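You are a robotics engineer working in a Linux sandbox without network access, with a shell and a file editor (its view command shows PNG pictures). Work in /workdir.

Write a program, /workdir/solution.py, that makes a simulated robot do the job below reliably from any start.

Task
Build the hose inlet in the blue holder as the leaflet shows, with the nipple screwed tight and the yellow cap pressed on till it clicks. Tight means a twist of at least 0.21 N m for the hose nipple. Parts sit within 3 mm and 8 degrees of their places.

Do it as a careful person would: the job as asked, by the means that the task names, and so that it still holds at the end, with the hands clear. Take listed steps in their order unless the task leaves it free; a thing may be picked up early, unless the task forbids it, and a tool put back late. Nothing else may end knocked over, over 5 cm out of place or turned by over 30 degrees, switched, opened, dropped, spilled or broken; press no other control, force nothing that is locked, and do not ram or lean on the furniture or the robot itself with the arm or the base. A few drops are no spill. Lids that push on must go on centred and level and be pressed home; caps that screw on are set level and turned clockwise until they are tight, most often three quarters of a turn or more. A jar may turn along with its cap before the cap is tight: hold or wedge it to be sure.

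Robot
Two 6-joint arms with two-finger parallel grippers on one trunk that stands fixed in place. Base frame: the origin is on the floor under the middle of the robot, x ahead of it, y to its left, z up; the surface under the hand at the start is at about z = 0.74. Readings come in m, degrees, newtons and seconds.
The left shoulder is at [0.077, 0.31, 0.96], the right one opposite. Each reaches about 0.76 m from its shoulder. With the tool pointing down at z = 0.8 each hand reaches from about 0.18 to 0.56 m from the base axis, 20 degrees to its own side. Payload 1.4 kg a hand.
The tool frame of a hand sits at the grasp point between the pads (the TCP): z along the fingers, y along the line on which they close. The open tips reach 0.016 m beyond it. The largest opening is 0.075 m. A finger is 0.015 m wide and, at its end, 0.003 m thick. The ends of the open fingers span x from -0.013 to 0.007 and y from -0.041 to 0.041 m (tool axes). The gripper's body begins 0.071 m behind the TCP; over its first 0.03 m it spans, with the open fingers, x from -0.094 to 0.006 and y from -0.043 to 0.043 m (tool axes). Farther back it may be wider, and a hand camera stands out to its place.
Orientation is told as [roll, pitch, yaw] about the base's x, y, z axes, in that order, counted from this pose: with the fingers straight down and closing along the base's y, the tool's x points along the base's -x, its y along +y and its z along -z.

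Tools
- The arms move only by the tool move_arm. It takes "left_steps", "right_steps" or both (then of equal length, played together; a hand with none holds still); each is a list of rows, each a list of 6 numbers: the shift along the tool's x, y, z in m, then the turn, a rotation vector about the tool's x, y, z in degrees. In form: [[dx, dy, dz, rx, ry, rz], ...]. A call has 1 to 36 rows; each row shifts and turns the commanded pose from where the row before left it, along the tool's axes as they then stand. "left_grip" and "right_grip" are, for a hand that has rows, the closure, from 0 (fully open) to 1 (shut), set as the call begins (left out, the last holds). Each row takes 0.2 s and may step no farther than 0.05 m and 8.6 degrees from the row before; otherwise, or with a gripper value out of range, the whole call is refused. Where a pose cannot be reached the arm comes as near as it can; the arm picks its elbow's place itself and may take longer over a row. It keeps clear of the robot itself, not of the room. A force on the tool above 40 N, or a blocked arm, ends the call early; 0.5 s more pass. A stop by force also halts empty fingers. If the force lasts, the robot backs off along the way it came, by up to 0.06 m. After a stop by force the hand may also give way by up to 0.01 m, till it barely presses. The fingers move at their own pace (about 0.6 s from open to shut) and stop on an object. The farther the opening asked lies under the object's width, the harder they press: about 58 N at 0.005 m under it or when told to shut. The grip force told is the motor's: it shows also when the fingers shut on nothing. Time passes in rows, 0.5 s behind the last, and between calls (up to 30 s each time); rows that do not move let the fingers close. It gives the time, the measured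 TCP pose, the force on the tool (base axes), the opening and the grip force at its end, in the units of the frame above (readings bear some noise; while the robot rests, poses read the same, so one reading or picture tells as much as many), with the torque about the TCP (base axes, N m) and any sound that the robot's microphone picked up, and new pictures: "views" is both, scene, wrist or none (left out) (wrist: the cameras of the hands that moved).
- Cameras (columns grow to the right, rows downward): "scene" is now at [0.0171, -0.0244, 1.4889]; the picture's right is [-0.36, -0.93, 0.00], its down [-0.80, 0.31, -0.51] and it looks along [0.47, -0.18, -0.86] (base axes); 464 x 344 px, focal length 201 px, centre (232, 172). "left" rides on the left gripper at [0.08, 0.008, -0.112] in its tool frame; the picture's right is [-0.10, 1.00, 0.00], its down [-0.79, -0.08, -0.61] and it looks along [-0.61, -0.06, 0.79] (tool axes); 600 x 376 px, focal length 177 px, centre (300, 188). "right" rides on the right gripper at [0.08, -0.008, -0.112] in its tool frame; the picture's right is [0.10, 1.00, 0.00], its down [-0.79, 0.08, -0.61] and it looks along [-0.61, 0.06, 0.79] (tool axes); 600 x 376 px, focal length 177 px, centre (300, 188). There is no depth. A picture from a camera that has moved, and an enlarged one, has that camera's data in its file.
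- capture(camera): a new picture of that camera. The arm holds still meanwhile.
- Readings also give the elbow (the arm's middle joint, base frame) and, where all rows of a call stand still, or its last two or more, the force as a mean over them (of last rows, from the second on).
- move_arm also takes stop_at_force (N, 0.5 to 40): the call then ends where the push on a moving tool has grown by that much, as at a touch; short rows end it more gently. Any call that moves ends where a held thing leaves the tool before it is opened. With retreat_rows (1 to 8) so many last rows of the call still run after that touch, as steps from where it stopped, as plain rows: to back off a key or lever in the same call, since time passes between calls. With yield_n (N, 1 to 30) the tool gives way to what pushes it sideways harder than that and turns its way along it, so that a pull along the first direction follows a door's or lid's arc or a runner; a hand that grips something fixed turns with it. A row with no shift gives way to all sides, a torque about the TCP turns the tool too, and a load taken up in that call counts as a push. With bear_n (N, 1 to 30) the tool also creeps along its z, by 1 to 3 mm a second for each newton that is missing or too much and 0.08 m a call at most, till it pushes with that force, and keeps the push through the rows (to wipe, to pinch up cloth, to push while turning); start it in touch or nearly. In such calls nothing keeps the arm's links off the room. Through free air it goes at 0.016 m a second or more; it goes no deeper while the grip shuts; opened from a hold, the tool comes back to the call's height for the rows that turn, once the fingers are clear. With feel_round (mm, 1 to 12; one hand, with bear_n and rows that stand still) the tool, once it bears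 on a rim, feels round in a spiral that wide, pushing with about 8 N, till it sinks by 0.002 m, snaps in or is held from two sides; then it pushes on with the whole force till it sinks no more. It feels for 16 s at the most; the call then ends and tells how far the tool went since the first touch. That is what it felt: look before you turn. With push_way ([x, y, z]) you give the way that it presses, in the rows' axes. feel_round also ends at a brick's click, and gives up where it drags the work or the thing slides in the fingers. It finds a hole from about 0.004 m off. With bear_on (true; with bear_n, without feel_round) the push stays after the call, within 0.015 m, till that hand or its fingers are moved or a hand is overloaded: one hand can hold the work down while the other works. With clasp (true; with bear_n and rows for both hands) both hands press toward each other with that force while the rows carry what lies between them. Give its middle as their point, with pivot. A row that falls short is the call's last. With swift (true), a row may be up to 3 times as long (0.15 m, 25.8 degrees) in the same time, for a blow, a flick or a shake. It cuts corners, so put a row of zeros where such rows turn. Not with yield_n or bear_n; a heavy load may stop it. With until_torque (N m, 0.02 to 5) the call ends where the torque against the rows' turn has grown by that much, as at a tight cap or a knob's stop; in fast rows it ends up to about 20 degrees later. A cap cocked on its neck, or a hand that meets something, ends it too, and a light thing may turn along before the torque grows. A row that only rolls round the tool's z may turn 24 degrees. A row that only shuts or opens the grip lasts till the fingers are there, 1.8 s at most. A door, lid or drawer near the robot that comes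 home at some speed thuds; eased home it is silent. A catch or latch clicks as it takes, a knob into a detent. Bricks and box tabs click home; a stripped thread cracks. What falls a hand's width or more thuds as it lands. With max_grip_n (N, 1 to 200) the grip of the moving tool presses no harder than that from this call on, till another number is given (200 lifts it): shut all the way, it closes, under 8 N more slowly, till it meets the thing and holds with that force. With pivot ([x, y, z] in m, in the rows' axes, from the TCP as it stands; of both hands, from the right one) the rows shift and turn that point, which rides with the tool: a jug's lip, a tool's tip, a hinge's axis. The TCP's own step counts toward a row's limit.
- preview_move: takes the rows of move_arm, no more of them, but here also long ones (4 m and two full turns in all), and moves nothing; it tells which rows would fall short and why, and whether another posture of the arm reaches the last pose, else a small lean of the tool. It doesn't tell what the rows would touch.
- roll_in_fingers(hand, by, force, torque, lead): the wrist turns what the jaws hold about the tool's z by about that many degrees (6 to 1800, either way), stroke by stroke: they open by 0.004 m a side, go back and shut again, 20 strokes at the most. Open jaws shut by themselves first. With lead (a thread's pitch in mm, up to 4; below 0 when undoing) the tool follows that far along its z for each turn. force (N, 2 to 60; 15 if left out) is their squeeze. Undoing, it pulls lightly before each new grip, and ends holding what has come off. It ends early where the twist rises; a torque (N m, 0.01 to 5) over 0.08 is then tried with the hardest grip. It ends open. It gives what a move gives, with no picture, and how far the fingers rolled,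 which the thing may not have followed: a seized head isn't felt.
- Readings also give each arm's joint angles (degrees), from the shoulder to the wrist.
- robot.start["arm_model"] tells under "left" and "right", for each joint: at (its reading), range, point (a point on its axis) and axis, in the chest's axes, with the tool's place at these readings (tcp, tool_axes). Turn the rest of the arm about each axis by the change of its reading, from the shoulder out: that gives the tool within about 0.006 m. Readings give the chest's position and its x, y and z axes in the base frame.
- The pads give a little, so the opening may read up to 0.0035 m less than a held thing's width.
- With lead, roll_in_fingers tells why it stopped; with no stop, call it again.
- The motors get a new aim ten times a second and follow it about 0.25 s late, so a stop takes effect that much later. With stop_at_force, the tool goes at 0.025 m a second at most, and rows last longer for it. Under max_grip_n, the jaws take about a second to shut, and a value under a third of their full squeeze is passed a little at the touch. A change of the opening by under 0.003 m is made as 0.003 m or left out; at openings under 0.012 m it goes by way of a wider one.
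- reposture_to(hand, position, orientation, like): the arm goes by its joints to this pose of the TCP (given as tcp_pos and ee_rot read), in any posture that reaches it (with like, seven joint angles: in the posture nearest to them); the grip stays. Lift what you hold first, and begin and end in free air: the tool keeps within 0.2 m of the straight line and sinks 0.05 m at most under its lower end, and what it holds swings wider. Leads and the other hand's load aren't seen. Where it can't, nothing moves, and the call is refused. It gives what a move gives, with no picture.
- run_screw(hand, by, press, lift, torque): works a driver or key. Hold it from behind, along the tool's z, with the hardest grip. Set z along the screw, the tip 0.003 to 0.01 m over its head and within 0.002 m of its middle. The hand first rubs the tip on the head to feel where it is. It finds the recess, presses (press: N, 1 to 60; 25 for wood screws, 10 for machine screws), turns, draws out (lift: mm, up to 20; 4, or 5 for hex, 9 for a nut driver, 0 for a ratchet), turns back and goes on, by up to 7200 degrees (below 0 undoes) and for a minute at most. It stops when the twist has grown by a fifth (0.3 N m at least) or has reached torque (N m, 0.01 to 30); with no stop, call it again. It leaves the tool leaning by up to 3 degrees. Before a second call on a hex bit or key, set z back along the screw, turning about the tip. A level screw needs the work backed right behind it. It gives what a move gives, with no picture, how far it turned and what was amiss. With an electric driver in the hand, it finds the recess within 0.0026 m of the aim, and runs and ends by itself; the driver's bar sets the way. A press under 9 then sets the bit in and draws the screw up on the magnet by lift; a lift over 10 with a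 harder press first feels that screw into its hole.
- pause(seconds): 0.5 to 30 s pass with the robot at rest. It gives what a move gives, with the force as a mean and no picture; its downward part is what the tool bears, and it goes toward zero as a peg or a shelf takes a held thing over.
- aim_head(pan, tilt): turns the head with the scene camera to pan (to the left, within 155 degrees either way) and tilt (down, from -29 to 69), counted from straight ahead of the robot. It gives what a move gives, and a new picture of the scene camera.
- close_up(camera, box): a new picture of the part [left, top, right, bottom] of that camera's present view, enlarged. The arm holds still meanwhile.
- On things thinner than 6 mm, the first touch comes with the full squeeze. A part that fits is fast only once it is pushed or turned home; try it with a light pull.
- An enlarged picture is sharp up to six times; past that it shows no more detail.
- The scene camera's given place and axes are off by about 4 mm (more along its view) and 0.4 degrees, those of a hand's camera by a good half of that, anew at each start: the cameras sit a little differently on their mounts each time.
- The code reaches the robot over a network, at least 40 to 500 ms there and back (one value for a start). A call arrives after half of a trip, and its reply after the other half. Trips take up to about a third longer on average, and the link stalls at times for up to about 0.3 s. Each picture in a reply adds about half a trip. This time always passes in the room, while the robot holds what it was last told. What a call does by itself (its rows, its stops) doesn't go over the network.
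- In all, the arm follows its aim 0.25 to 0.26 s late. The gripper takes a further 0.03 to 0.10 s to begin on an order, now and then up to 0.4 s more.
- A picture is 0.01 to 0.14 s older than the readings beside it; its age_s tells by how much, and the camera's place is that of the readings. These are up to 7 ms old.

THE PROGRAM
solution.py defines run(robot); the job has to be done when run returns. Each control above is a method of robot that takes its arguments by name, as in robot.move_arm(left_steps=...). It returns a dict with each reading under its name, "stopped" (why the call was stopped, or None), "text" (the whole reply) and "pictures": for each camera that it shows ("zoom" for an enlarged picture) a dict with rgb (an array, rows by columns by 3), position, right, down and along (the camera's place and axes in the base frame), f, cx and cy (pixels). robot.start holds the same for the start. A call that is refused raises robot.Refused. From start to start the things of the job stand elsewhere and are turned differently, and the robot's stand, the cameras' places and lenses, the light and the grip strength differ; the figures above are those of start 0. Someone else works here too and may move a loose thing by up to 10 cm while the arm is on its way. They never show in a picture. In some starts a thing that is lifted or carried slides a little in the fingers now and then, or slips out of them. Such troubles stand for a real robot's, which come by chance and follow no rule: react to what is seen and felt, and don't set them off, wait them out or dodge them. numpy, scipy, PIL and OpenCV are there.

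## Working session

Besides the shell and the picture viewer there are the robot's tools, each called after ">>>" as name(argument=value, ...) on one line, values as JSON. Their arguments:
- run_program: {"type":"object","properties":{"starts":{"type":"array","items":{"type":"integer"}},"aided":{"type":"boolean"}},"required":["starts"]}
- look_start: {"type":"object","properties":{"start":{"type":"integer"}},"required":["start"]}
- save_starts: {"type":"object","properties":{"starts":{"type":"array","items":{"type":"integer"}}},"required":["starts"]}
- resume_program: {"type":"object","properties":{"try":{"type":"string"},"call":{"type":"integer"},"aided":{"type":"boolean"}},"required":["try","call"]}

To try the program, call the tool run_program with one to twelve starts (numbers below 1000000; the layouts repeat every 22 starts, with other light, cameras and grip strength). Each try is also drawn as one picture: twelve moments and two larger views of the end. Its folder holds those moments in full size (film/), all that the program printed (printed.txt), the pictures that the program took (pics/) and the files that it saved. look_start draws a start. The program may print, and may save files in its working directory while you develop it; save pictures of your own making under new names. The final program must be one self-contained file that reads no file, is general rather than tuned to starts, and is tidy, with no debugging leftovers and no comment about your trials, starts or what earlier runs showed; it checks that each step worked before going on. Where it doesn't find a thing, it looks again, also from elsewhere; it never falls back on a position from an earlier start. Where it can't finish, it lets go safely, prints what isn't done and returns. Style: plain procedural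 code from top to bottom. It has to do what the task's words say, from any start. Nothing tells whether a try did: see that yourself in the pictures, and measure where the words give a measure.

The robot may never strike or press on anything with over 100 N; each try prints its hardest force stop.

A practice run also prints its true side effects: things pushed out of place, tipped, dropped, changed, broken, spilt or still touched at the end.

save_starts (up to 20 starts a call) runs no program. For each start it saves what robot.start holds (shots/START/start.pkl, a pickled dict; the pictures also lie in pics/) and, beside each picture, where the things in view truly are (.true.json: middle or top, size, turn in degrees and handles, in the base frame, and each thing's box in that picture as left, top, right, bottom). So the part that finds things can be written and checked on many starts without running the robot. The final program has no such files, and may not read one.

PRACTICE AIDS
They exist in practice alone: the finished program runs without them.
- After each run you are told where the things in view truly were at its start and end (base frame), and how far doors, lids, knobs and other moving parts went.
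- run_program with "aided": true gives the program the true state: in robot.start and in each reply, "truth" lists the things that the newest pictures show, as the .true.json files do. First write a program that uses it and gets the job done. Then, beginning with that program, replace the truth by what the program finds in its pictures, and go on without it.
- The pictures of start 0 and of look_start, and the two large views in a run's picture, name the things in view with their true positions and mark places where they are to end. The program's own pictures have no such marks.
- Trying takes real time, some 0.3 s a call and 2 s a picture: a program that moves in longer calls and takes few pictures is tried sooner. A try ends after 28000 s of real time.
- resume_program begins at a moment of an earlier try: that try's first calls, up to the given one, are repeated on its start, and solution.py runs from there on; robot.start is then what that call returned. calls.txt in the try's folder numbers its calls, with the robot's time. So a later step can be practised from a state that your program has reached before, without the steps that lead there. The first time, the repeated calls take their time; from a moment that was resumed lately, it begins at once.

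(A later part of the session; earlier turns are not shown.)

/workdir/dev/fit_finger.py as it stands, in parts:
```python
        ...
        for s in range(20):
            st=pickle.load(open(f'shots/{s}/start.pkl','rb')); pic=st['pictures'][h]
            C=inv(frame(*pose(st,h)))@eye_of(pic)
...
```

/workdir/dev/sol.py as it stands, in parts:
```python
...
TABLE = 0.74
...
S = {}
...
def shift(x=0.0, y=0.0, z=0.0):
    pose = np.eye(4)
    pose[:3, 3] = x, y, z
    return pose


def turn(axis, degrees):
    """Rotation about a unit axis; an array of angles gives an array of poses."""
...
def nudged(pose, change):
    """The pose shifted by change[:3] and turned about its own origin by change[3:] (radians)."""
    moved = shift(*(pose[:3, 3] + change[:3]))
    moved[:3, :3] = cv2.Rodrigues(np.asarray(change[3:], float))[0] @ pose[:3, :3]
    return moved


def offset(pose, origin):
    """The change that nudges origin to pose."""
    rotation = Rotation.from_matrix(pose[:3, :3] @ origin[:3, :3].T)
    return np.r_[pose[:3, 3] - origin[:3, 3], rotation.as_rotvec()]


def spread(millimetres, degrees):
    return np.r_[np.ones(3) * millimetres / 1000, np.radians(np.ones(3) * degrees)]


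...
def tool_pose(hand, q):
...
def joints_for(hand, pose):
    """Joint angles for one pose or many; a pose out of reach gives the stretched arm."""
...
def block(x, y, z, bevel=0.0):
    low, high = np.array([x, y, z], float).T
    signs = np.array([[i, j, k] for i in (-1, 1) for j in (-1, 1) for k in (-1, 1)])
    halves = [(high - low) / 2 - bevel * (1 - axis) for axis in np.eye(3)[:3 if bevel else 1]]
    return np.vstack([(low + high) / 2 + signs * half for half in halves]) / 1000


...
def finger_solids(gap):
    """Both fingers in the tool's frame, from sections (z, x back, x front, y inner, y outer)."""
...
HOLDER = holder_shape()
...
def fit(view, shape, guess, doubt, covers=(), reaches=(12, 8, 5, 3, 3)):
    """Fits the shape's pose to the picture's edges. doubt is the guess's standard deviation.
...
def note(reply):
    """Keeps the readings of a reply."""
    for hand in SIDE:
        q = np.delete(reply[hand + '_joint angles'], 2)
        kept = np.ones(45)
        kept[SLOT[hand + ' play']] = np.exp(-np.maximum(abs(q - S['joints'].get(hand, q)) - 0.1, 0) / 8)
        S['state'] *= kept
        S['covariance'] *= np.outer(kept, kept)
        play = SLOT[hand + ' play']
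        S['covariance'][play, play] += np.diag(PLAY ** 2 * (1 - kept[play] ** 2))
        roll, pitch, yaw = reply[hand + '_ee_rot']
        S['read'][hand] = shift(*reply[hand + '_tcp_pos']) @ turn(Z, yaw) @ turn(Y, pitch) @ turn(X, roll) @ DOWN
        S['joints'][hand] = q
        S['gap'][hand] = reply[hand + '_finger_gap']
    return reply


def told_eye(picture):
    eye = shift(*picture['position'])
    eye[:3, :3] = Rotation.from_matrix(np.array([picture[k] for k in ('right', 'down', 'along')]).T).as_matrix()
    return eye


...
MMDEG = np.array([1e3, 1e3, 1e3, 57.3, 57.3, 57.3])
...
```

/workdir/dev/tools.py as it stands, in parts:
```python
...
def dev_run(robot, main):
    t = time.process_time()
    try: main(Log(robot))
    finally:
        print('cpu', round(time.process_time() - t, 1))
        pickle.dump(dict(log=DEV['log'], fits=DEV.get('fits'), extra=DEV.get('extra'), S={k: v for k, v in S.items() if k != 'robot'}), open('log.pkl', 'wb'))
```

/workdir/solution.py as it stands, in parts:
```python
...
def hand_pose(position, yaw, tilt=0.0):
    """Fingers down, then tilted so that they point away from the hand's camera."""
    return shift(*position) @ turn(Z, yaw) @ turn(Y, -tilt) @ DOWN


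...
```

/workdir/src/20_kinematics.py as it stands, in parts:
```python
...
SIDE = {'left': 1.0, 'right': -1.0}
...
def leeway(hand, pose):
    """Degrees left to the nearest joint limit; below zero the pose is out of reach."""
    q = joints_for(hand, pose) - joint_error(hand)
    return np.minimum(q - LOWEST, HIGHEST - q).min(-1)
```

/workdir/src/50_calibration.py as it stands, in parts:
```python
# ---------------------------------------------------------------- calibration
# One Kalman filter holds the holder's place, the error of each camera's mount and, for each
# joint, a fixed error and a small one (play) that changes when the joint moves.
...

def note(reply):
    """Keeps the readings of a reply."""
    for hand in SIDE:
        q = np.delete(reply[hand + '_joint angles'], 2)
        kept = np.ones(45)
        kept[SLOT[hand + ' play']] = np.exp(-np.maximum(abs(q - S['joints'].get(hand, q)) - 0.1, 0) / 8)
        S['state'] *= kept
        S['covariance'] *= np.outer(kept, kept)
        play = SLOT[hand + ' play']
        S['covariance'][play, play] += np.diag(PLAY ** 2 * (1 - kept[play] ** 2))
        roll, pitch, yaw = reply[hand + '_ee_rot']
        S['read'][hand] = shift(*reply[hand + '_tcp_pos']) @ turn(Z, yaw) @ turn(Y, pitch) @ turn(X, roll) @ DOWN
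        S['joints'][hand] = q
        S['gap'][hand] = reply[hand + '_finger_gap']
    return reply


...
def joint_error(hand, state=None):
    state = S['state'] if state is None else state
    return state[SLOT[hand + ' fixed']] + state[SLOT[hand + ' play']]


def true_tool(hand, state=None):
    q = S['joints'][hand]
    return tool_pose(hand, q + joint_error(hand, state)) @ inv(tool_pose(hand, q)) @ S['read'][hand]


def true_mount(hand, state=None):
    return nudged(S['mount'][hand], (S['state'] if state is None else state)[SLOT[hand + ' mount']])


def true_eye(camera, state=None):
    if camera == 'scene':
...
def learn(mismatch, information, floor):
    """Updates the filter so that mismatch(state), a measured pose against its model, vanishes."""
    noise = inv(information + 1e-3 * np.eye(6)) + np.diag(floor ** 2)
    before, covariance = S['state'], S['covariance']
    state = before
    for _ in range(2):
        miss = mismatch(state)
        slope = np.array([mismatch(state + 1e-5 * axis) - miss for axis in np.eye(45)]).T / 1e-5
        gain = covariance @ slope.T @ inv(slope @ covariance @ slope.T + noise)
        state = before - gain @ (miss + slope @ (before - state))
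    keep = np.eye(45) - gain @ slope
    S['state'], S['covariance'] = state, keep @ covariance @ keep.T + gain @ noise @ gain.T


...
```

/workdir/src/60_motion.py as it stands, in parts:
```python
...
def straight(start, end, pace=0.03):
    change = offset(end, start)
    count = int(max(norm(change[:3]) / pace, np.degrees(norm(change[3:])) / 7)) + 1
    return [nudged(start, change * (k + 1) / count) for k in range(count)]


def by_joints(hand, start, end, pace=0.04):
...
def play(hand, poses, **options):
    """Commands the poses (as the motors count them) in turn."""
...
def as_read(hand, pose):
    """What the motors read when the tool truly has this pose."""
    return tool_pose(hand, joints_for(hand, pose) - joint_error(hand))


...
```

View /tmp/m1.png

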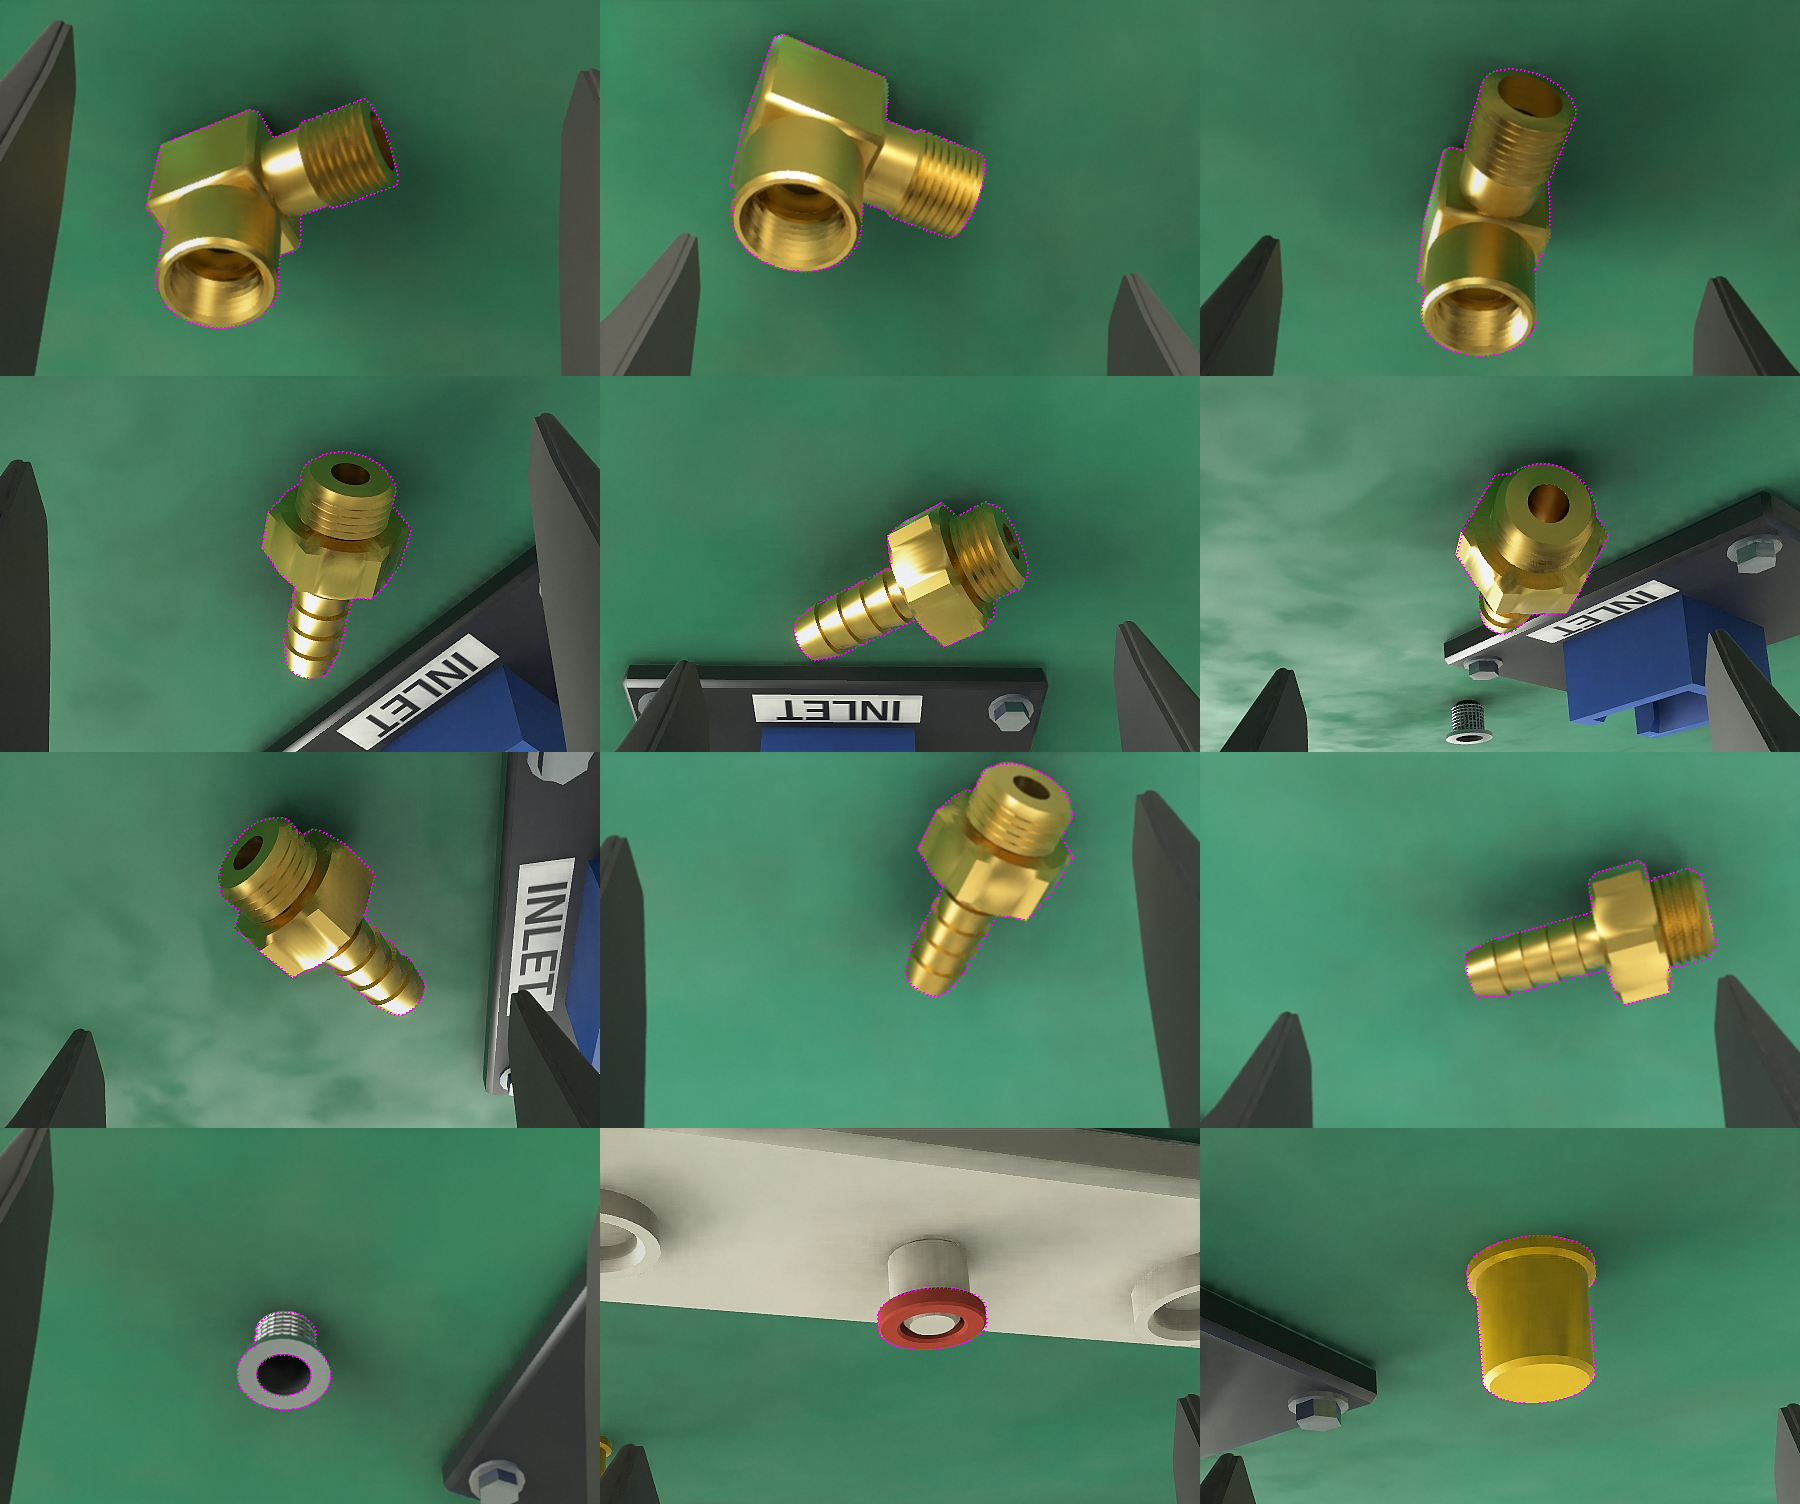

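```bash
cd /workdir; cat > dev/ident.py <<'E'
import sys; sys.path.insert(0,'dev')
from sol import *
from scipy.optimize import least_squares
import glob
allobs=[o for f in glob.glob('/tmp/obs_*.pkl') for o in pickle.load(open(f,'rb'))]
def whiten(info,floor):
    C=inv(info+1e-3*np.eye(6))+np.diag(floor**2); return np.linalg.cholesky(inv(C)).T
D={}
for s in (0,2,4,9):
    L=pickle.load(open(f'runs/009_start{s}/log.pkl','rb')); S.update(L['S']); obs=[]
    for f in L['fits']:
        v=f['view']; h=v['camera']
        if f['what']=='holder':
            pose,q,info=fit(v,HOLDER,f['pose'],spread(10,5),f['covers'],(4,3,3))
            obs.append(dict(kind='holder',hand=h,told=told_eye(v),seen=inv(v['eye'])@pose,W=whiten(info,spread(0.5,0.15) if h!='scene' else spread(.1,.05))))
        else:
            shape=[('black', finger_solids(0.075), [block((-95, 20), (-90, 90), (-120, -50))])]
            pose,q,info=fit(v,shape,f['pose'],spread(3,.3),(),(4,3,3))
            obs.append(dict(kind='fingers',hand=h,seen=inv(v['eye'])@pose,W=whiten(info,spread(0.15,0.15))))
    for o in allobs:
        if o['s']==s:
            fl=np.r_[0.8e-3,0.8e-3,0.8e-3,np.radians([2,2,0.7])] if 'elbow' in o['name'] or 'nipple' in o['name'] else np.r_[0.8e-3,0.8e-3,0.8e-3,np.radians([3,3,300])]
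            obs.append(dict(kind=o['name'],hand=o['hand'],told=o['told'],seen=inv(o['eye'])@o['T'],true=o['true'],W=whiten(o['info'],fl)))
    for o in obs:
        if o['hand']!='scene' and o['kind']!='fingers':
            o['read']=o['told']@inv(S['mount'][o['hand']]); o['q']=joints_for(o['hand'],o['read'])
    D[s]=dict(obs=obs,mount=dict(S['mount']),H=S['state'][:3].copy())
pickle.dump(D,open('/tmp/D.pkl','wb'))
def solve(s,base_sig,esig):
    d=D[s]
    def res(x,show=False):
        H=shift(x[0],x[1],TABLE)@turn(Z,x[2]); out=[x[3:9]/spread(4,.4)]
        P={'left':x[9:27],'right':x[27:45]}
        for h,p in P.items(): out+=[p[:6]/spread(2.3,.25),p[6:12]/esig,p[12:15]/base_sig,p[15:18]/1e-6]
        for o in d['obs']:
            h=o['hand']
            if h=='scene': r=offset(nudged(o['told'],x[3:9])@o['seen'],H)
            else:
                p=P[h]; M=nudged(d['mount'][h],p[:6])
                if o['kind']=='fingers': r=offset(M@o['seen'],np.eye(4))
                else:
                    T=shift(*p[12:15])@tool_pose(h,o['q']+p[6:12])@inv(tool_pose(h,o['q']))@o['read']
                    r=offset(T@M@o['seen'],H if o['kind']=='holder' else o['true'])
                    if show and o['kind']=='holder' and len(sys.argv)>1: print('    ',h,o['kind'],(r*MMDEG).round(1), (offset(T,o['read'])*MMDEG).round(1))
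            out.append(o['W']@r)
        return np.concatenate(out)
    x0=np.zeros(45); x0[:3]=d['H']
    r=least_squares(res,x0,x_scale='jac'); x=r.x
    print(s,'cost',round(2*r.cost),len(r.fun),'H',x[:3],'scene',(x[3:9]*MMDEG).round(1))
    for h,p in {'left':x[9:27],'right':x[27:45]}.items(): print('  ',h,'mount',(p[:3]*1e3).round(1),'e',p[6:12].round(2),'base',(p[12:15]*1e3).round(1))
    res(x,True)
for s in D:
    solve(s,1e-5,3.0); solve(s,0.02,3.0)
E
python3 dev/ident.py
```

```text
0 cost 455 234 H [  0.502  -0.05  -89.315] scene [ 0.4  2.   0.4  0.3 -0.1  0.3]
   left mount [ 1.6 -1.5 -1.2] e [ 0.21 -0.25  0.74 -1.11 -0.01  0.4 ] base [-0.  0.  0.]
   right mount [-3.6 -0.1  0.7] e [ 0.79 -0.84  1.62 -2.81  1.25 -0.39] base [-0.  0.  0.]
0 cost 131 234 H [  0.501  -0.051 -89.913] scene [-0.6  2.7  0.7  0.4 -0.  -0. ]
   left mount [ 1.2 -1.1 -1.2] e [ 0.26  0.41 -0.11 -1.25 -0.06 -0.06] base [-3.9  2.5  1.4]
   right mount [-4.2 -0.5  0.9] e [ 0.03  0.22 -0.05 -2.68  1.6  -0.52] base [-11.9   3.2   0.8]
2 cost 890 216 H [  0.448  -0.002 -89.601] scene [ 0.4 -0.8 -2.3  0.1 -0.   0.5]
   left mount [-0.4 -1.7  3.1] e [-0.57  2.15 -2.65  3.91  1.4   0.89] base [ 0. -0. -0.]
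   right mount [ 0.6 -1.8 -1. ] e [ 0.57 -1.06  2.03 -2.13  0.68 -0.87] base [-0. -0.  0.]
2 cost 134 216 H [  0.449   0.    -89.818] scene [ 1.   0.8 -2.5  0.2 -0.   0.3]
   left mount [ 0.7 -2.4  2.7] e [ 0.13  0.57 -0.84  4.62  1.21  1.37] base [14.2  0.5 -4.1]
   right mount [-0.1 -1.9 -1.1] e [ 0.39  0.31 -0.25 -1.8   0.83 -0.73] base [-8.4 -1.8  0.5]
4 cost 845 240 H [  0.448   0.049 -90.184] scene [-0.1 -2.7 -0.5 -0.4 -0.3 -0.2]
   left mount [-1.9  3.   2.4] e [-0.54  0.83 -0.79  1.68  0.19 -0.27] base [ 0. -0. -0.]
   right mount [-0.8 -1.3  5.8] e [-0.15  1.6  -1.85  2.97  1.74  0.12] base [0. 0. 0.]
4 cost 188 240 H [  0.449   0.051 -89.981] scene [ 0.7 -2.  -0.8 -0.4 -0.4 -0. ]
   left mount [-0.7  2.7  2. ] e [ 0.17 -0.11  1.13  1.56  0.1   0.51] base [12.6  2.9  1. ]
   right mount [-0.1 -1.1  5.7] e [ 0.23  1.18 -0.49  2.66  1.51  0.12] base [8.6 1.4 2.7]
9 cost 1161 240 H [  0.503  -0.052 -88.983] scene [  7.9  -7.8 -11.8  -0.5  -0.1   0.3]
   left mount [-0.1 -3.5 -2.6] e [-0.48  0.05  0.7  -0.86 -0.99 -1.47] base [ 0. -0.  0.]
   right mount [-3.8 -2.5  6.2] e [ 0.58 -3.11  5.08 -5.81  0.63 -1.31] base [-0.  0.  0.]
9 cost 188 240 H [  0.501  -0.05  -89.704] scene [  7.   -4.9 -11.5  -0.2  -0.1  -0.2]
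   left mount [ 0.5 -3.  -2.6] e [-0.59  0.14  0.89 -0.58 -0.99 -2.07] base [ 1.5 -1.4  1.9]
   right mount [-4.4 -2.5  6. ] e [ 0.18 -0.33  1.09 -5.2   0.89 -0.82] base [-17.    1.4   3.3]
```

```bash
cd /workdir; cat > dev/ident2.py <<'E'
import sys; sys.path.insert(0,'dev')
from sol import *
from scipy.optimize import least_squares
D=pickle.load(open('/tmp/D.pkl','rb'))
def model(kind,h,o,p):
    q=o['q']; e=p[6:12]
    F=tool_pose(h,q+e)
    if kind=='tcp456':
        F[:3,3]=tool_pose(h,q+e*[1,1,1,0,0,0])[:3,3]
    if kind=='tcpall':
        F[:3,3]=tool_pose(h,q+np.r_[p[15:18],0,0,0])[:3,3]
    if kind=='tcp4':
        F[:3,3]=tool_pose(h,q+e*[1,1,1,0,1,1])[:3,3]
    return shift(*p[12:15])@F@inv(tool_pose(h,q))@o['read']
def solve(s,kind,base_sig,esig,show=False):
    d=D[s]
    def res(x,show=False):
        H=shift(x[0],x[1],TABLE)@turn(Z,x[2]); out=[x[3:9]/spread(4,.4)]
        P={'left':x[9:27],'right':x[27:45]}
        for h,p in P.items(): out+=[p[:6]/spread(2.3,.25),p[6:12]/esig,p[12:15]/base_sig,p[15:18]/1]
        for o in d['obs']:
            h=o['hand']
            if h=='scene': r=offset(nudged(o['told'],x[3:9])@o['seen'],H)
            else:
                p=P[h]; M=nudged(d['mount'][h],p[:6])
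                if o['kind']=='fingers': r=offset(M@o['seen'],np.eye(4))
                else:
                    T=model(kind,h,o,p)
                    r=offset(T@M@o['seen'],H if o['kind']=='holder' else o['true'])
                    if show: print('    ',h,o['kind'],(r*MMDEG).round(1), (offset(T,o['read'])*MMDEG).round(1))
            out.append(o['W']@r)
        return np.concatenate(out)
    x0=np.zeros(45); x0[:3]=d['H']
    r=least_squares(res,x0,x_scale='jac'); x=r.x
    print(s,kind,base_sig,'cost',round(2*r.cost),len(r.fun),'H',x[:3],'scene',(x[3:9]*MMDEG).round(1))
    for h,p in {'left':x[9:27],'right':x[27:45]}.items(): print('  ',h,'mount',(p[:3]*1e3).round(1),'e',p[6:12].round(2),'base',(p[12:15]*1e3).round(1),p[15:18].round(2))
    if show: res(x,True)
if __name__=='__main__':
  for s in D:
    for kind,b in (('tcp456',1e-5),('tcp4',1e-5),('tcpall',1e-5),('tcp456',0.01),('tcp4',0.01)): solve(s,kind,b,3.0)
E
python3 dev/ident2.py
```

```text
0 tcp456 1e-05 cost 299 234 H [  0.501  -0.051 -89.717] scene [-0.4  2.4  0.6  0.3 -0.   0.1]
   left mount [ 1.1 -1.4 -1.5] e [ 0.3   0.24 -0.2  -1.06  0.03 -0.02] base [-0.  0.  0.] [ 0.  0. -0.]
   right mount [-4.4 -0.2  0.6] e [ 0.36  0.38 -0.58 -2.45  1.46 -0.51] base [-0.  0. -0.] [ 0. -0. -0.]
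0 tcp4 1e-05 cost 353 234 H [  0.501  -0.05  -89.594] scene [-0.5  2.3  0.7  0.3 -0.   0.2]
   left mount [ 1.1 -1.3 -1.5] e [ 0.3   0.23 -0.18 -1.05  0.02  0.19] base [-0.  0.  0.] [-0. -0. -0.]
   right mount [-4.4  0.1  0.5] e [ 0.8   0.36 -0.58 -2.46  1.19 -0.11] base [-0.  0.  0.] [ 0.  0. -0.]
0 tcpall 1e-05 cost 297 234 H [  0.501  -0.051 -89.663] scene [-0.4  2.3  0.7  0.3 -0.   0.1]
   left mount [ 1.  -1.1 -1.5] e [-0.13 -0.35 -0.35 -0.35  0.02 -0.33] base [-0.  0.  0.] [ 0.31  0.24 -0.2 ]
   right mount [-4.4 -0.3  0.6] e [ 0.26 -0.88 -0.88 -0.88  1.46 -0.64] base [-0.  0. -0.] [ 0.36  0.38 -0.58]
0 tcp456 0.01 cost 206 234 H [  0.5    -0.051 -90.015] scene [-1.   2.8  0.8  0.4 -0.  -0.1]
   left mount [ 1.  -1.2 -1.4] e [ 0.3   0.57 -0.87 -0.77 -0.01 -0.25] base [-2.9  1.6 -0.3] [ 0. -0.  0.]
   right mount [-4.4 -0.5  0.6] e [-0.11  0.44 -1.43 -1.68  1.55 -0.6 ] base [-7.1  1.3 -3. ] [ 0. -0.  0.]
0 tcp4 0.01 cost 205 234 H [  0.5    -0.051 -89.995] scene [-1.   2.8  0.8  0.4 -0.  -0.1]
   left mount [ 1.  -1.1 -1.4] e [ 0.32  0.58 -0.86 -0.77 -0.01 -0.12] base [-2.8  1.7 -0.2] [0. 0. 0.]
   right mount [-4.5 -0.4  0.6] e [ 0.04  0.36 -1.4  -1.64  1.49 -0.42] base [-8.8  4.3 -3.3] [-0.  0.  0.]
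2 tcp456 1e-05 cost 882 216 H [  0.449  -0.002 -89.383] scene [ 0.9 -1.5 -2.5  0.  -0.   0.6]
   left mount [ 0.8 -1.4  3.5] e [-1.07  0.5   0.56  3.1   1.28  1.04] base [ 0.  0. -0.] [0. 0. 0.]
   right mount [-0.2 -2.  -1.4] e [ 0.24  0.01  0.08 -1.83  0.75 -1.28] base [-0. -0.  0.] [ 0. -0. -0.]
2 tcp4 1e-05 cost 834 216 H [  0.449  -0.002 -89.397] scene [ 1.  -1.5 -2.5  0.  -0.   0.6]
   left mount [ 0.9 -1.9  3.5] e [-0.64  0.53  0.54  3.12  1.33  1.13] base [ 0. -0. -0.] [-0.  0.  0.]
   right mount [-0.2 -1.9 -1.4] e [ 0.53  0.    0.07 -1.84  0.72 -0.98] base [-0. -0.  0.] [-0.  0.  0.]
2 tcpall 1e-05 cost 873 216 H [  0.449  -0.002 -89.468] scene [ 0.9 -1.3 -2.5  0.  -0.   0.5]
   left mount [ 0.9 -1.9  3.6] e [-0.11  1.41  1.41  1.41  1.27  1.79] base [ 0. -0. -0.] [-1.08  0.51  0.56]
   right mount [-0.2 -1.8 -1.4] e [ 0.57 -0.59 -0.59 -0.59  0.75 -0.95] base [-0. -0.  0.] [0.24 0.01 0.08]
2 tcp456 0.01 cost 585 216 H [  0.45   -0.001 -89.599] scene [ 1.4 -0.2 -2.6  0.1 -0.1  0.5]
   left mount [ 1.  -1.9  3.2] e [-0.46  0.8   2.13  1.39  1.28  1.29] base [12.2 -0.6  9.1] [0. 0. 0.]
   right mount [-0.2 -1.8 -1.3] e [ 0.39  0.4  -1.13 -1.05  0.81 -0.99] base [-4.  -3.2 -2.3] [ 0. -0.  0.]
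2 tcp4 0.01 cost 567 216 H [  0.45   -0.001 -89.537] scene [ 1.6 -0.4 -2.7  0.1 -0.1  0.5]
   left mount [ 1.  -2.1  3.2] e [-0.29  0.7   2.23  1.41  1.23  1.39] base [11.7 -2.1  8.7] [ 0. -0.  0.]
   right mount [-0.3 -1.9 -1.3] e [ 0.52  0.47 -1.11 -1.15  0.79 -0.83] base [-4.3 -1.7 -1.5] [-0.  0. -0.]
4 tcp456 1e-05 cost 873 240 H [  0.448   0.05  -90.038] scene [-0.3 -2.6 -0.4 -0.4 -0.3 -0.1]
   left mount [-0.9  3.2  2.7] e [-0.64  0.1   0.64  1.64  0.22 -0.04] base [ 0.  0. -0.] [-0.  0.  0.]
   right mount [ 0.2 -1.5  6.3] e [-0.66  0.26  1.    2.07  1.71 -0.56] base [ 0. -0.  0.] [-0.  0. -0.]
4 tcp4 1e-05 cost 836 240 H [  0.448   0.049 -89.973] scene [-0.1 -2.8 -0.5 -0.4 -0.4 -0. ]
   left mount [-0.8  2.9  2.7] e [-0.58  0.14  0.59  1.67  0.18 -0.09] base [ 0.  0. -0.] [ 0. -0.  0.]
   right mount [ 0.2 -1.3  6.2] e [-0.13  0.24  1.    2.06  1.71 -0.15] base [ 0. -0.  0.] [ 0.  0. -0.]
4 tcpall 1e-05 cost 864 240 H [  0.448   0.05  -89.882] scene [-0.2 -2.9 -0.5 -0.4 -0.4  0. ]
   left mount [-0.8  3.1  2.7] e [-0.6   0.8   0.8   0.8   0.22  0.1 ] base [ 0.  0. -0.] [-0.64  0.11  0.63]
   right mount [ 0.1 -1.   6.2] e [0.41 1.09 1.09 1.09 1.72 0.24] base [ 0. -0.  0.] [-0.68  0.27  0.98]
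4 tcp456 0.01 cost 341 240 H [  0.449   0.052 -89.972] scene [ 0.6 -1.7 -0.8 -0.3 -0.4  0. ]
   left mount [-0.7  2.8  2.2] e [ 0.23  0.2   2.32 -0.01  0.18  0.63] base [13.7  3.3  8. ] [0. 0. 0.]
   right mount [-0.  -1.2  6.1] e [ 0.01  2.05  0.97  0.36  1.63 -0.17] base [ 8.9 -0.8 15.4] [-0.  0. -0.]
4 tcp4 0.01 cost 339 240 H [  0.449   0.052 -89.894] scene [ 0.8 -1.8 -0.8 -0.3 -0.4  0.1]
   left mount [-0.7  2.6  2.1] e [ 0.2   0.25  2.31 -0.04  0.08  0.62] base [13.9  3.1  8.3] [ 0. -0. -0.]
   right mount [-0.  -1.1  6.1] e [0.26 2.11 0.92 0.33 1.55 0.01] base [ 7.6  1.  16. ] [-0.  0. -0.]
9 tcp456 1e-05 cost 1277 240 H [  0.501  -0.053 -89.162] scene [  7.   -7.6 -11.5  -0.5  -0.1   0.1]
   left mount [ 0.2 -3.2 -2.5] e [-0.12  0.44 -0.12 -0.08 -1.01 -1.06] base [ 0. -0. -0.] [-0. -0.  0.]
   right mount [-4.9 -2.5  5.3] e [ 0.33 -0.22 -0.1  -4.27  0.64 -1.35] base [-0. -0.  0.] [-0. -0.  0.]
9 tcp4 1e-05 cost 1254 240 H [  0.501  -0.053 -89.194] scene [  7.1  -7.5 -11.5  -0.4  -0.1   0.1]
   left mount [ 0.2 -3.4 -2.5] e [-0.39  0.43 -0.11 -0.09 -0.95 -1.58] base [ 0. -0. -0.] [-0. -0. -0.]
   right mount [-4.9 -2.4  5.2] e [ 0.57 -0.22 -0.11 -4.28  0.55 -1.01] base [-0.  0.  0.] [-0. -0. -0.]
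9 tcpall 1e-05 cost 1242 240 H [  0.501  -0.053 -88.768] scene [  7.   -8.4 -11.5  -0.6  -0.1   0.4]
   left mount [ 0.  -2.1 -2.5] e [-1.92  0.06  0.06  0.06 -1.02 -2.19] base [ 0. -0. -0.] [-0.09  0.43 -0.11]
   right mount [-4.9 -2.4  5.2] e [ 1.01 -1.54 -1.54 -1.54  0.64 -1.07] base [-0. -0.  0.] [ 0.3  -0.21 -0.11]
9 tcp456 0.01 cost 609 240 H [  0.499  -0.051 -89.745] scene [  5.7  -5.3 -11.2  -0.2  -0.   -0.3]
   left mount [ 0.3 -3.  -2.7] e [ 0.14  0.55  0.34 -0.52 -1.   -1.31] base [2.9 1.3 2.8] [ 0.  0. -0.]
   right mount [-4.9 -2.2  5.3] e [ 0.16  0.46 -2.84 -2.3   0.8  -0.93] base [-15.8  -1.3  -6.7] [ 0.  0. -0.]
9 tcp4 0.01 cost 565 240 H [  0.499  -0.051 -89.865] scene [  5.9  -4.9 -11.2  -0.2  -0.1  -0.4]
   left mount [ 0.3 -3.1 -2.7] e [-0.19  0.5   0.33 -0.5  -0.96 -1.93] base [2.5 0.9 2.5] [ 0. -0. -0.]
   right mount [-5.  -2.3  5.3] e [ 0.4   0.45 -2.89 -2.28  0.78 -0.42] base [-16.1  -0.7  -6.9] [-0. -0. -0.]
```

```bash
cd /workdir; cat >> dev/ident2.py <<'E'
E
cat > /tmp/c.py <<'E'
import sys; sys.path.insert(0,'dev')
src=open('dev/ident2.py').read()
src=src.replace("    if show: res(x,True)\n","    if show: res(x,True)\n    return x\n")
exec(src[:src.index("if __name__")])
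for s in D:
    x=solve(s,'plain',0.02,np.array([.6,.6,.8,3,2,2]),show=s==9)
    st=pickle.load(open(f'shots/{s}/start.pkl','rb'))
    for h,p in {'left':x[9:27],'right':x[27:45]}.items():
        q=np.delete(st[h+'_joint angles'],2)
        print('   at start',h,st[h+'_tcp_pos'],(offset(shift(*p[12:15])@tool_pose(h,q+p[6:12]),tool_pose(h,q))*MMDEG).round(1))
E
python3 /tmp/c.py
```

```text
0 plain 0.02 cost 132 234 H [  0.501  -0.051 -89.913] scene [-0.6  2.8  0.7  0.4 -0.  -0. ]
   left mount [ 1.2 -1.1 -1.2] e [ 0.25  0.38 -0.09 -1.24 -0.06 -0.06] base [-3.9  2.4  1.2] [-0.  0.  0.]
   right mount [-4.2 -0.5  0.9] e [ 0.03  0.2  -0.03 -2.69  1.6  -0.52] base [-11.9   3.3   0.8] [-0.  0. -0.]
   at start left [0.2697, 0.4525, 0.9658] [ 1.7  4.2 -0.8  0.4 -0.8 -0.3]
   at start right [0.3111, -0.1212, 0.9659] [ 0.3  5.  -2.2 -0.1 -3.   0.5]
2 plain 0.02 cost 137 216 H [  0.449   0.    -89.82 ] scene [ 1.   0.8 -2.5  0.2 -0.   0.3]
   left mount [ 0.7 -2.4  2.7] e [ 0.1   0.51 -0.76  4.59  1.21  1.34] base [14.3  0.2 -4.2] [-0. -0. -0.]
   right mount [-0.1 -1.9 -1.1] e [ 0.35  0.27 -0.21 -1.81  0.82 -0.76] base [-8.4 -1.4  0.4] [-0.  0. -0.]
   at start left [0.3462, 0.1924, 0.9662] [ 0.1  6.9 -0.4  2.5  3.7  1.2]
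   at start right [0.2641, -0.4611, 0.9646] [-1.5 -7.3 -0.6 -1.6 -1.   1.1]
4 plain 0.02 cost 194 240 H [  0.449   0.051 -89.988] scene [ 0.7 -2.  -0.8 -0.4 -0.4 -0. ]
   left mount [-0.7  2.7  2. ] e [ 0.16 -0.08  1.04  1.62  0.09  0.49] base [12.5  2.9  0.8] [-0. -0. -0.]
   right mount [-0.2 -1.1  5.7] e [ 0.22  1.01 -0.4   2.72  1.51  0.11] base [8.7 1.6 1.7] [ 0.  0. -0.]
   at start left [0.2941, 0.1576, 1.0149] [ 2.7  6.9 -1.4  1.3  2.3  0.3]
   at start right [0.3155, -0.1079, 0.9661] [ 2.3 -6.2 -0.6 -3.1  2.   0.1]
9 plain 0.02 cost 193 240 H [  0.501  -0.05  -89.714] scene [  6.9  -4.9 -11.5  -0.2  -0.1  -0.2]
   left mount [ 0.5 -3.  -2.6] e [-0.54  0.16  0.8  -0.51 -0.98 -2.04] base [ 1.5 -1.   1.8] [ 0. -0. -0.]
   right mount [-4.4 -2.5  6. ] e [ 0.2  -0.26  0.98 -5.15  0.88 -0.79] base [-17.3   1.2   3.4] [-0.  0. -0.]
     right holder [-0.1  0.1  0.3 -0.1  0.1 -0.1] [-2.3  8.4  3.4  1.4 -4.3  0.7]
     right holder [ 0.9 -0.2  0.1  0.1  0.2 -0.1] [ 0.3  6.4  0.7  0.7 -4.7  0.9]
     right holder [-0.6  1.5 -0.4  0.1 -0.   0.1] [-2.4  5.8  6.5  0.8 -4.8  0.5]
     right holder [-0.2  0.9  1.1 -0.1  0.1  0.2] [-3.3 11.2  1.2  1.9 -3.8  0.9]
     right holder [-0.1 -0.3  0.2 -0.   0.3 -0.1] [-2.3  8.5 -3.1  1.6 -4.2  1. ]
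     left holder [ 0.3 -0.1 -0.4 -0.1  0.1  0. ] [ 1.6  3.  -3.1 -0.1  0.6 -1.7]
     left holder [-0.7 -1.3  1.3 -0.1  0.4 -0.1] [ 1.1  3.6 -4.1  0.7  1.4 -1.4]
     left holder [1.1 0.3 0.9 0.  0.3 0.3] [ 1.2  4.2 -3.9  0.9  0.8 -1.6]
     left holder [-0.4 -0.1 -0.5 -0.1  0.1 -0. ] [ 2.6  1.4 -2.6 -0.8 -0.1 -1.4]
     left holder [-0.8 -1.2 -0.1 -0.2  0.1 -0.3] [ 2.1  2.4 -3.1 -0.4  0.8 -1.6]
     right inlet elbow [ 0.5 -0.1 -0.  -0.3  0.6 -0. ] [-0.8 -4.5 -2.9 -1.9 -4.1  1. ]
     right inlet elbow [ 0.8 -0.9 -0.1 -0.1  0.  -0.1] [-0.1 -4.7  1.4 -2.1 -4.2  0.9]
     right inlet elbow [-1.1 -1.6 -1.6 -0.6 -0.1 -0.2] [-4.3 -3.6 10.2 -2.2 -4.   0.3]
     right inlet elbow [ 0.5 -0.9 -0.8 -0.3  0.3 -0. ] [-0.8 -3.9  1.5 -1.9 -3.9  0.9]
     left hose nipple [-1.1 -0.4 -1.   0.5 -0.4  0.2] [-0.2  2.6 -2.2 -0.6  0.9 -1.5]
     left hose nipple [ 0.6  0.7 -1.1  0.2  1.4  1.2] [-1.4  3.1 -2.6 -0.1  1.1 -1.6]
     left hose nipple [-0.1 -0.  -0.6 -0.2  0.   0.7] [-1.   3.3 -2.2  0.7  0.1 -1.7]
     left hose nipple [ 0.4  1.5 -0.7  0.1 -0.   0.7] [ 0.6  1.8 -2.6 -0.5  0.3 -1.6]
     left fibre gasket [-1.3  1.3  1.1  0.4  0.6 -1.7] [ 0.2  2.7 -2.1 -0.5  1.  -1.5]
     left fibre gasket [-0.7  0.2  1.2  0.   0.8 -1.8] [-1.   3.3 -2.5  0.   1.1 -1.6]
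     left fibre gasket [-1.  -0.4  0.7 -0.7 -0.8 -2.1] [-0.4  3.5 -2.2  0.7  0.  -1.7]
     left fibre gasket [-0.3  1.   1.   0.2  0.1 -1.2] [ 0.8  1.8 -2.5 -0.5  0.4 -1.6]
     left mesh strainer [ 0.2 -0.1 -0.7  0.4  0.3 -1.9] [ 0.2  2.6 -2.7 -0.8  0.8 -1.5]
     left mesh strainer [ 1.8  2.7 -0.2  0.3  0.2 -2. ] [-1.1  2.9 -3.1 -0.3  1.  -1.6]
     left mesh strainer [ 2.   0.5 -0.4  0.1 -0.  -1.3] [-1.2  3.4 -2.8  0.7  0.2 -1.7]
     left mesh strainer [-0.6 -0.9 -1.4 -0.   0.  -1.8] [ 1.   2.1 -3.1 -0.6  0.3 -1.6]
     right dust cap [-0.6 -0.3  0.5  0.1 -0.1 -1.9] [-1.2  4.5 -2.8  0.6 -4.5  1. ]
     right dust cap [ 0.6 -0.8 -0.   0.4  0.  -1.5] [-0.4  4.7  1.4  0.4 -4.7  0.9]
     right dust cap [-0.6 -1.1 -0.8 -0.2  0.  -0.8] [-4.1  3.6 10.5  0.2 -4.6  0.3]
     right dust cap [-0.5  0.8  0.2 -0.3 -0.  -0.8] [-1.4  5.1  1.6  0.5 -4.4  0.9]
   at start left [0.3162, 0.1043, 0.9662] [ 0.7  1.3 -2.  -0.6  0.9 -1.5]
   at start right [0.3336, -0.2081, 0.9863] [ 0.   4.  -2.5  0.4 -4.5  1. ]
```

```bash
cd /workdir; python3 - <<'E'
s=open('src/50_calibration.py').read()
a=s.index('# One Kalman'); b=s.index("def note(")
s=s[:a]+'''# One Kalman filter holds the holder's place, the error of each camera's mount, a shift of each
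# arm and, for each joint, a fixed error and a small one (play) that changes when the joint moves.

SLOT = {'holder': slice(0, 3), 'scene': slice(3, 9),
        'left mount': slice(9, 15), 'left shift': slice(15, 18),
        'left fixed': slice(18, 24), 'left play': slice(24, 30),
        'right mount': slice(30, 36), 'right shift': slice(36, 39),
        'right fixed': slice(39, 45), 'right play': slice(45, 51)}
STATES = 51
PLAY = np.array([0.13, 0.1, 0.12, 0.18, 0.18, 0.18])


def start_calibration(start):
    arm = np.r_[spread(2.5, 0.25), 0.003, 0.003, 0.003, 0.6, 0.6, 0.8, 3.0, 2.0, 2.0, PLAY]
    S['state'] = np.zeros(STATES)
    S['covariance'] = np.diag(np.r_[1.0, 1.0, 90.0, spread(5, 0.4), arm, arm] ** 2)
    S['read'], S['joints'], S['gap'], S['mount'], S['aim'] = {}, {}, {}, {}, {}
    note(start)
    for hand in SIDE:
        S['mount'][hand] = inv(S['read'][hand]) @ told_eye(start['pictures'][hand])
        S['aim'][hand] = S['read'][hand]
        # The joints' errors turn the hand far more than they shift it: the arm's shift makes up for them.
        q = joints_for(hand, hand_pose((0.35, 0.3 * SIDE[hand], 0.9), 0))
        coupling = np.eye(STATES)
        coupling[SLOT[hand + ' shift'], SLOT[hand + ' fixed']] = (
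            tool_pose(hand, q) - tool_pose(hand, q + np.eye(6)))[:, :3, 3].T
        S['covariance'] = coupling @ S['covariance'] @ coupling.T


'''+s[b:]
s=s.replace("np.ones(45)","np.ones(STATES)").replace("np.eye(45)","np.eye(STATES)")
s=s.replace('''    q = S['joints'][hand]
    return tool_pose(hand, q + joint_error(hand, state)) @ inv(tool_pose(hand, q)) @ S['read'][hand]
''','''    q = S['joints'][hand]
    moved = arm_shift(hand, state) @ tool_pose(hand, q + joint_error(hand, state))
    return moved @ inv(tool_pose(hand, q)) @ S['read'][hand]


def read_joints(hand, pose):
    """What the motors read when the tool truly has this pose."""
    return joints_for(hand, inv(arm_shift(hand)) @ pose) - joint_error(hand)
''')
s=s.replace('''def true_tool(''','''def arm_shift(hand, state=None):
    return shift(*(S['state'] if state is None else state)[SLOT[hand + ' shift']])


def true_tool(''')
open('src/50_calibration.py','w').write(s)
s=open('src/20_kinematics.py').read()
s=s.replace("q = joints_for(hand, pose) - joint_error(hand)","q = read_joints(hand, pose)")
open('src/20_kinematics.py','w').write(s)
s=open('src/60_motion.py').read()
s=s.replace('''    """What the motors read when the tool truly has this pose."""
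    return tool_pose(hand, joints_for(hand, pose) - joint_error(hand))''','''    return tool_pose(hand, read_joints(hand, pose))''')
open('src/60_motion.py','w').write(s)
E
cat > dev/exp2.py <<'E'
SOLIDS={}
def main(robot):
    S.update(robot=robot,held={},things={},built={},lens=dict(robot.start['pictures']))
    start_calibration(robot.start)
    h='right'
    G=hand_pose((0.5,-0.05,0.83),30,20)
    def show(tag): print(tag,'err',(offset(S['read'][h],G)*MMDEG).round(1),'aim',(offset(S['aim'][h],G)*MMDEG).round(1)[:3],S['joints'][h],r[h+'_wrist_force'])
    r=play(h,by_joints(h,S['aim'][h],shift(z=0.04)@G)); r=play(h,straight(S['aim'][h],G,0.01)); show('arrive')
    for n in (1,1,1,3,3,6):
        r=play(h,[S['aim'][h]]*n); show(f'still{n}')
    for d in ([0,0,-1],[0,0,-1],[0,0,-1],[0,0,1],[0,0,1],[0,0,1],[0,0,1],[1,0,0],[1,0,0],[1,0,0],[-1,0,0],[-1,0,0],[-1,0,0],[0,1,0],[0,1,0],[0,-1,0],[0,-1,0]):
        r=play(h,[shift(*np.array(d)/1000)@S['aim'][h]]*3); show('step')
    for trial,(gain,n) in enumerate([(1,1),(1,3),(0.7,1),(0.7,3)]):
        r=play(h,straight(S['aim'][h],shift(z=0.04)@G)); r=play(h,straight(S['aim'][h],G,0.01)); show(f'arrive {gain} {n}')
        for k in range(6):
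            r=play(h,[nudged(S['aim'][h],gain*offset(G,S['read'][h]))]*n); show('   fix')
def run(robot): dev_run(robot,main)
E
cat src/*.py dev/tools.py dev/exp2.py > solution.py
```

```text
(no output)
```

>>> run_program(starts=[0], aided=true)

```text
start 0: the program ran to its end; ended at 64 s after 57 calls; force stops 0; side effects: none; picture: runs/010_start0/film.png
truly, at the start (base frame, m): inlet elbow middle [0.29, -0.135, 0.761], turned 155.0 degrees; mesh strainer middle [0.514, -0.152, 0.747], turned 26.0 degrees; fibre gasket middle [0.456, 0.179, 0.761], turned -129.0 degrees; hose nipple middle [0.426, -0.035, 0.753], turned 34.0 degrees; dust cap middle [0.523, 0.05, 0.75], turned -175.0 degrees; inlet parts board middle [0.456, 0.179, 0.751], turned -129.0 degrees
truly, at the end (base frame, m): inlet elbow middle [0.29, -0.135, 0.761], turned 155.0 degrees; mesh strainer middle [0.514, -0.152, 0.747], turned 26.0 degrees; fibre gasket middle [0.456, 0.179, 0.761], turned -129.0 degrees; hose nipple middle [0.426, -0.035, 0.753], turned 34.0 degrees; dust cap middle [0.523, 0.05, 0.75], turned -175.0 degrees; inlet parts board middle [0.456, 0.179, 0.751], turned -129.0 degrees; leaflet middle [0.822, 0.044, 0.873], turned -93.0 degrees
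]
   fix err [-0.4  0.2 -0.5  0.  -0.   0.1] aim [0.5 0.3 3.8] [29.6 49.3 68.6 42.  89.8 -0.4] [-0.3, 0.7, -0.3]
arrive 1 3 err [ 1.3  0.6  3.1  0.1 -0.2 -0. ] aim [0. 0. 0.] [29.6 49.3 67.8 42.7 89.8 -0.4] [2.7, 1.3, 0.3]
   fix err [-1.3 -0.2 -1.7  0.   0.   0. ] aim [-1.3 -0.6 -3.1] [29.6 49.3 69.  41.7 89.8 -0.4] [0.5, -0.1, 0.5]
   fix err [ 0.4  0.4  0.7  0.1 -0.1  0. ] aim [ 0.  -0.4 -1.4] [29.6 49.3 68.3 42.2 89.8 -0.4] [-1.6, -0.2, -0.5]
   fix err [ 0.5  0.3  0.7  0.1 -0.2 -0. ] aim [-0.4 -0.8 -2.1] [29.6 49.3 68.4 42.1 89.8 -0.4] [-0.1, 0.3, 0.7]
   fix err [-0.9 -0.7 -0.1 -0.2  0.3 -0. ] aim [-0.9 -1.1 -2.8] [29.6 49.4 68.3 42.5 89.8 -0.4] [-0.3, 0.1, 0.4]
   fix err [ 0.   0.2 -0.1 -0.1  0.1 -0. ] aim [ 0.  -0.4 -2.7] [29.6 49.6 68.  42.6 89.8 -0.4] [-0.7, 0.6, 0.8]
   fix err [ 0.   0.2 -0.1 -0.1  0.1 -0. ] aim [ 0.  -0.6 -2.6] [29.6 49.6 68.  42.6 89.8 -0.4] [-0.4, -0.4, 0.4]
arrive 0.7 1 err [ 0.8  0.4  3.9  0.1 -0.1  0. ] aim [0. 0. 0.] [29.6 49.3 67.7 42.9 89.8 -0.4] [-0.2, 0.4, 0.5]
   fix err [ 0.3  0.5  0.7  0.1 -0.1  0. ] aim [-0.6 -0.3 -2.7] [29.6 49.4 68.2 42.3 89.8 -0.4] [0.7, 0.3, 0.2]
   fix err [ 0.4  0.3  0.2  0.1 -0.1  0. ] aim [-0.8 -0.6 -3.2] [29.6 49.4 68.3 42.2 89.8 -0.4] [0.1, -0.4, 1.2]
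   fix err [-0.4  0.2 -1.4  0.  -0.   0.1] aim [-1.  -0.8 -3.4] [29.6 49.4 68.7 41.9 89.8 -0.4] [0.5, -0.3, 0.0]
   fix err [-0.3  0.  -1.4  0.   0.   0. ] aim [-0.8 -1.  -2.4] [29.6 49.4 68.7 41.9 89.8 -0.4] [0.8, -0.3, 0.2]
   fix err [-0.6  0.  -1.5 -0.1  0.1 -0. ] aim [-0.6 -1.  -1.4] [29.6 49.4 68.6 42.  89.8 -0.4] [-0.8, -0.5, -1.1]
   fix err [-0.3 -0.6  0.4 -0.1  0.1 -0. ] aim [-0.1 -1.  -0.4] [29.5 49.4 68.3 42.4 89.8 -0.4] [-0.4, 0.6, -1.1]
arrive 0.7 3 err [ 1.2  1.1  4.2  0.1 -0.2 -0. ] aim [0. 0. 0.] [29.6 49.4 67.5 43.  89.8 -0.4] [0.3, -0.4, 0.9]
   fix err [-0.1 -0.1  0.1  0.   0.   0. ] aim [-0.8 -0.8 -2.9] [29.6 49.4 68.4 42.2 89.8 -0.4] [-0.4, -0.3, 0.1]
   fix err [-0.1 -0.1  0.1  0.   0.   0. ] aim [-0.8 -0.7 -3. ] [29.6 49.4 68.4 42.2 89.8 -0.4] [0.3, -0.3, 0.2]
   fix err [-0.1 -0.1  0.1  0.   0.   0. ] aim [-0.7 -0.6 -3.1] [29.6 49.4 68.4 42.2 89.8 -0.4] [-0.6, -0.3, 0.3]
   fix err [-0.1 -0.1  0.1  0.   0.   0. ] aim [-0.6 -0.6 -3.2] [29.6 49.4 68.4 42.2 89.8 -0.4] [-0.4, 0.2, 0.4]
   fix err [-0.1 -0.1  0.1  0.   0.   0. ] aim [-0.6 -0.5 -3.2] [29.6 49.4 68.4 42.2 89.8 -0.4] [-0.7, -0.9, -0.4]
   fix err [-0.1 -0.1  0.   0.   0.   0. ] aim [-0.5 -0.4 -3.3] [29.6 49.4 68.4 42.2 89.8 -0.4] [0.7, 0.1, -0.1]
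cpu 0.2
```

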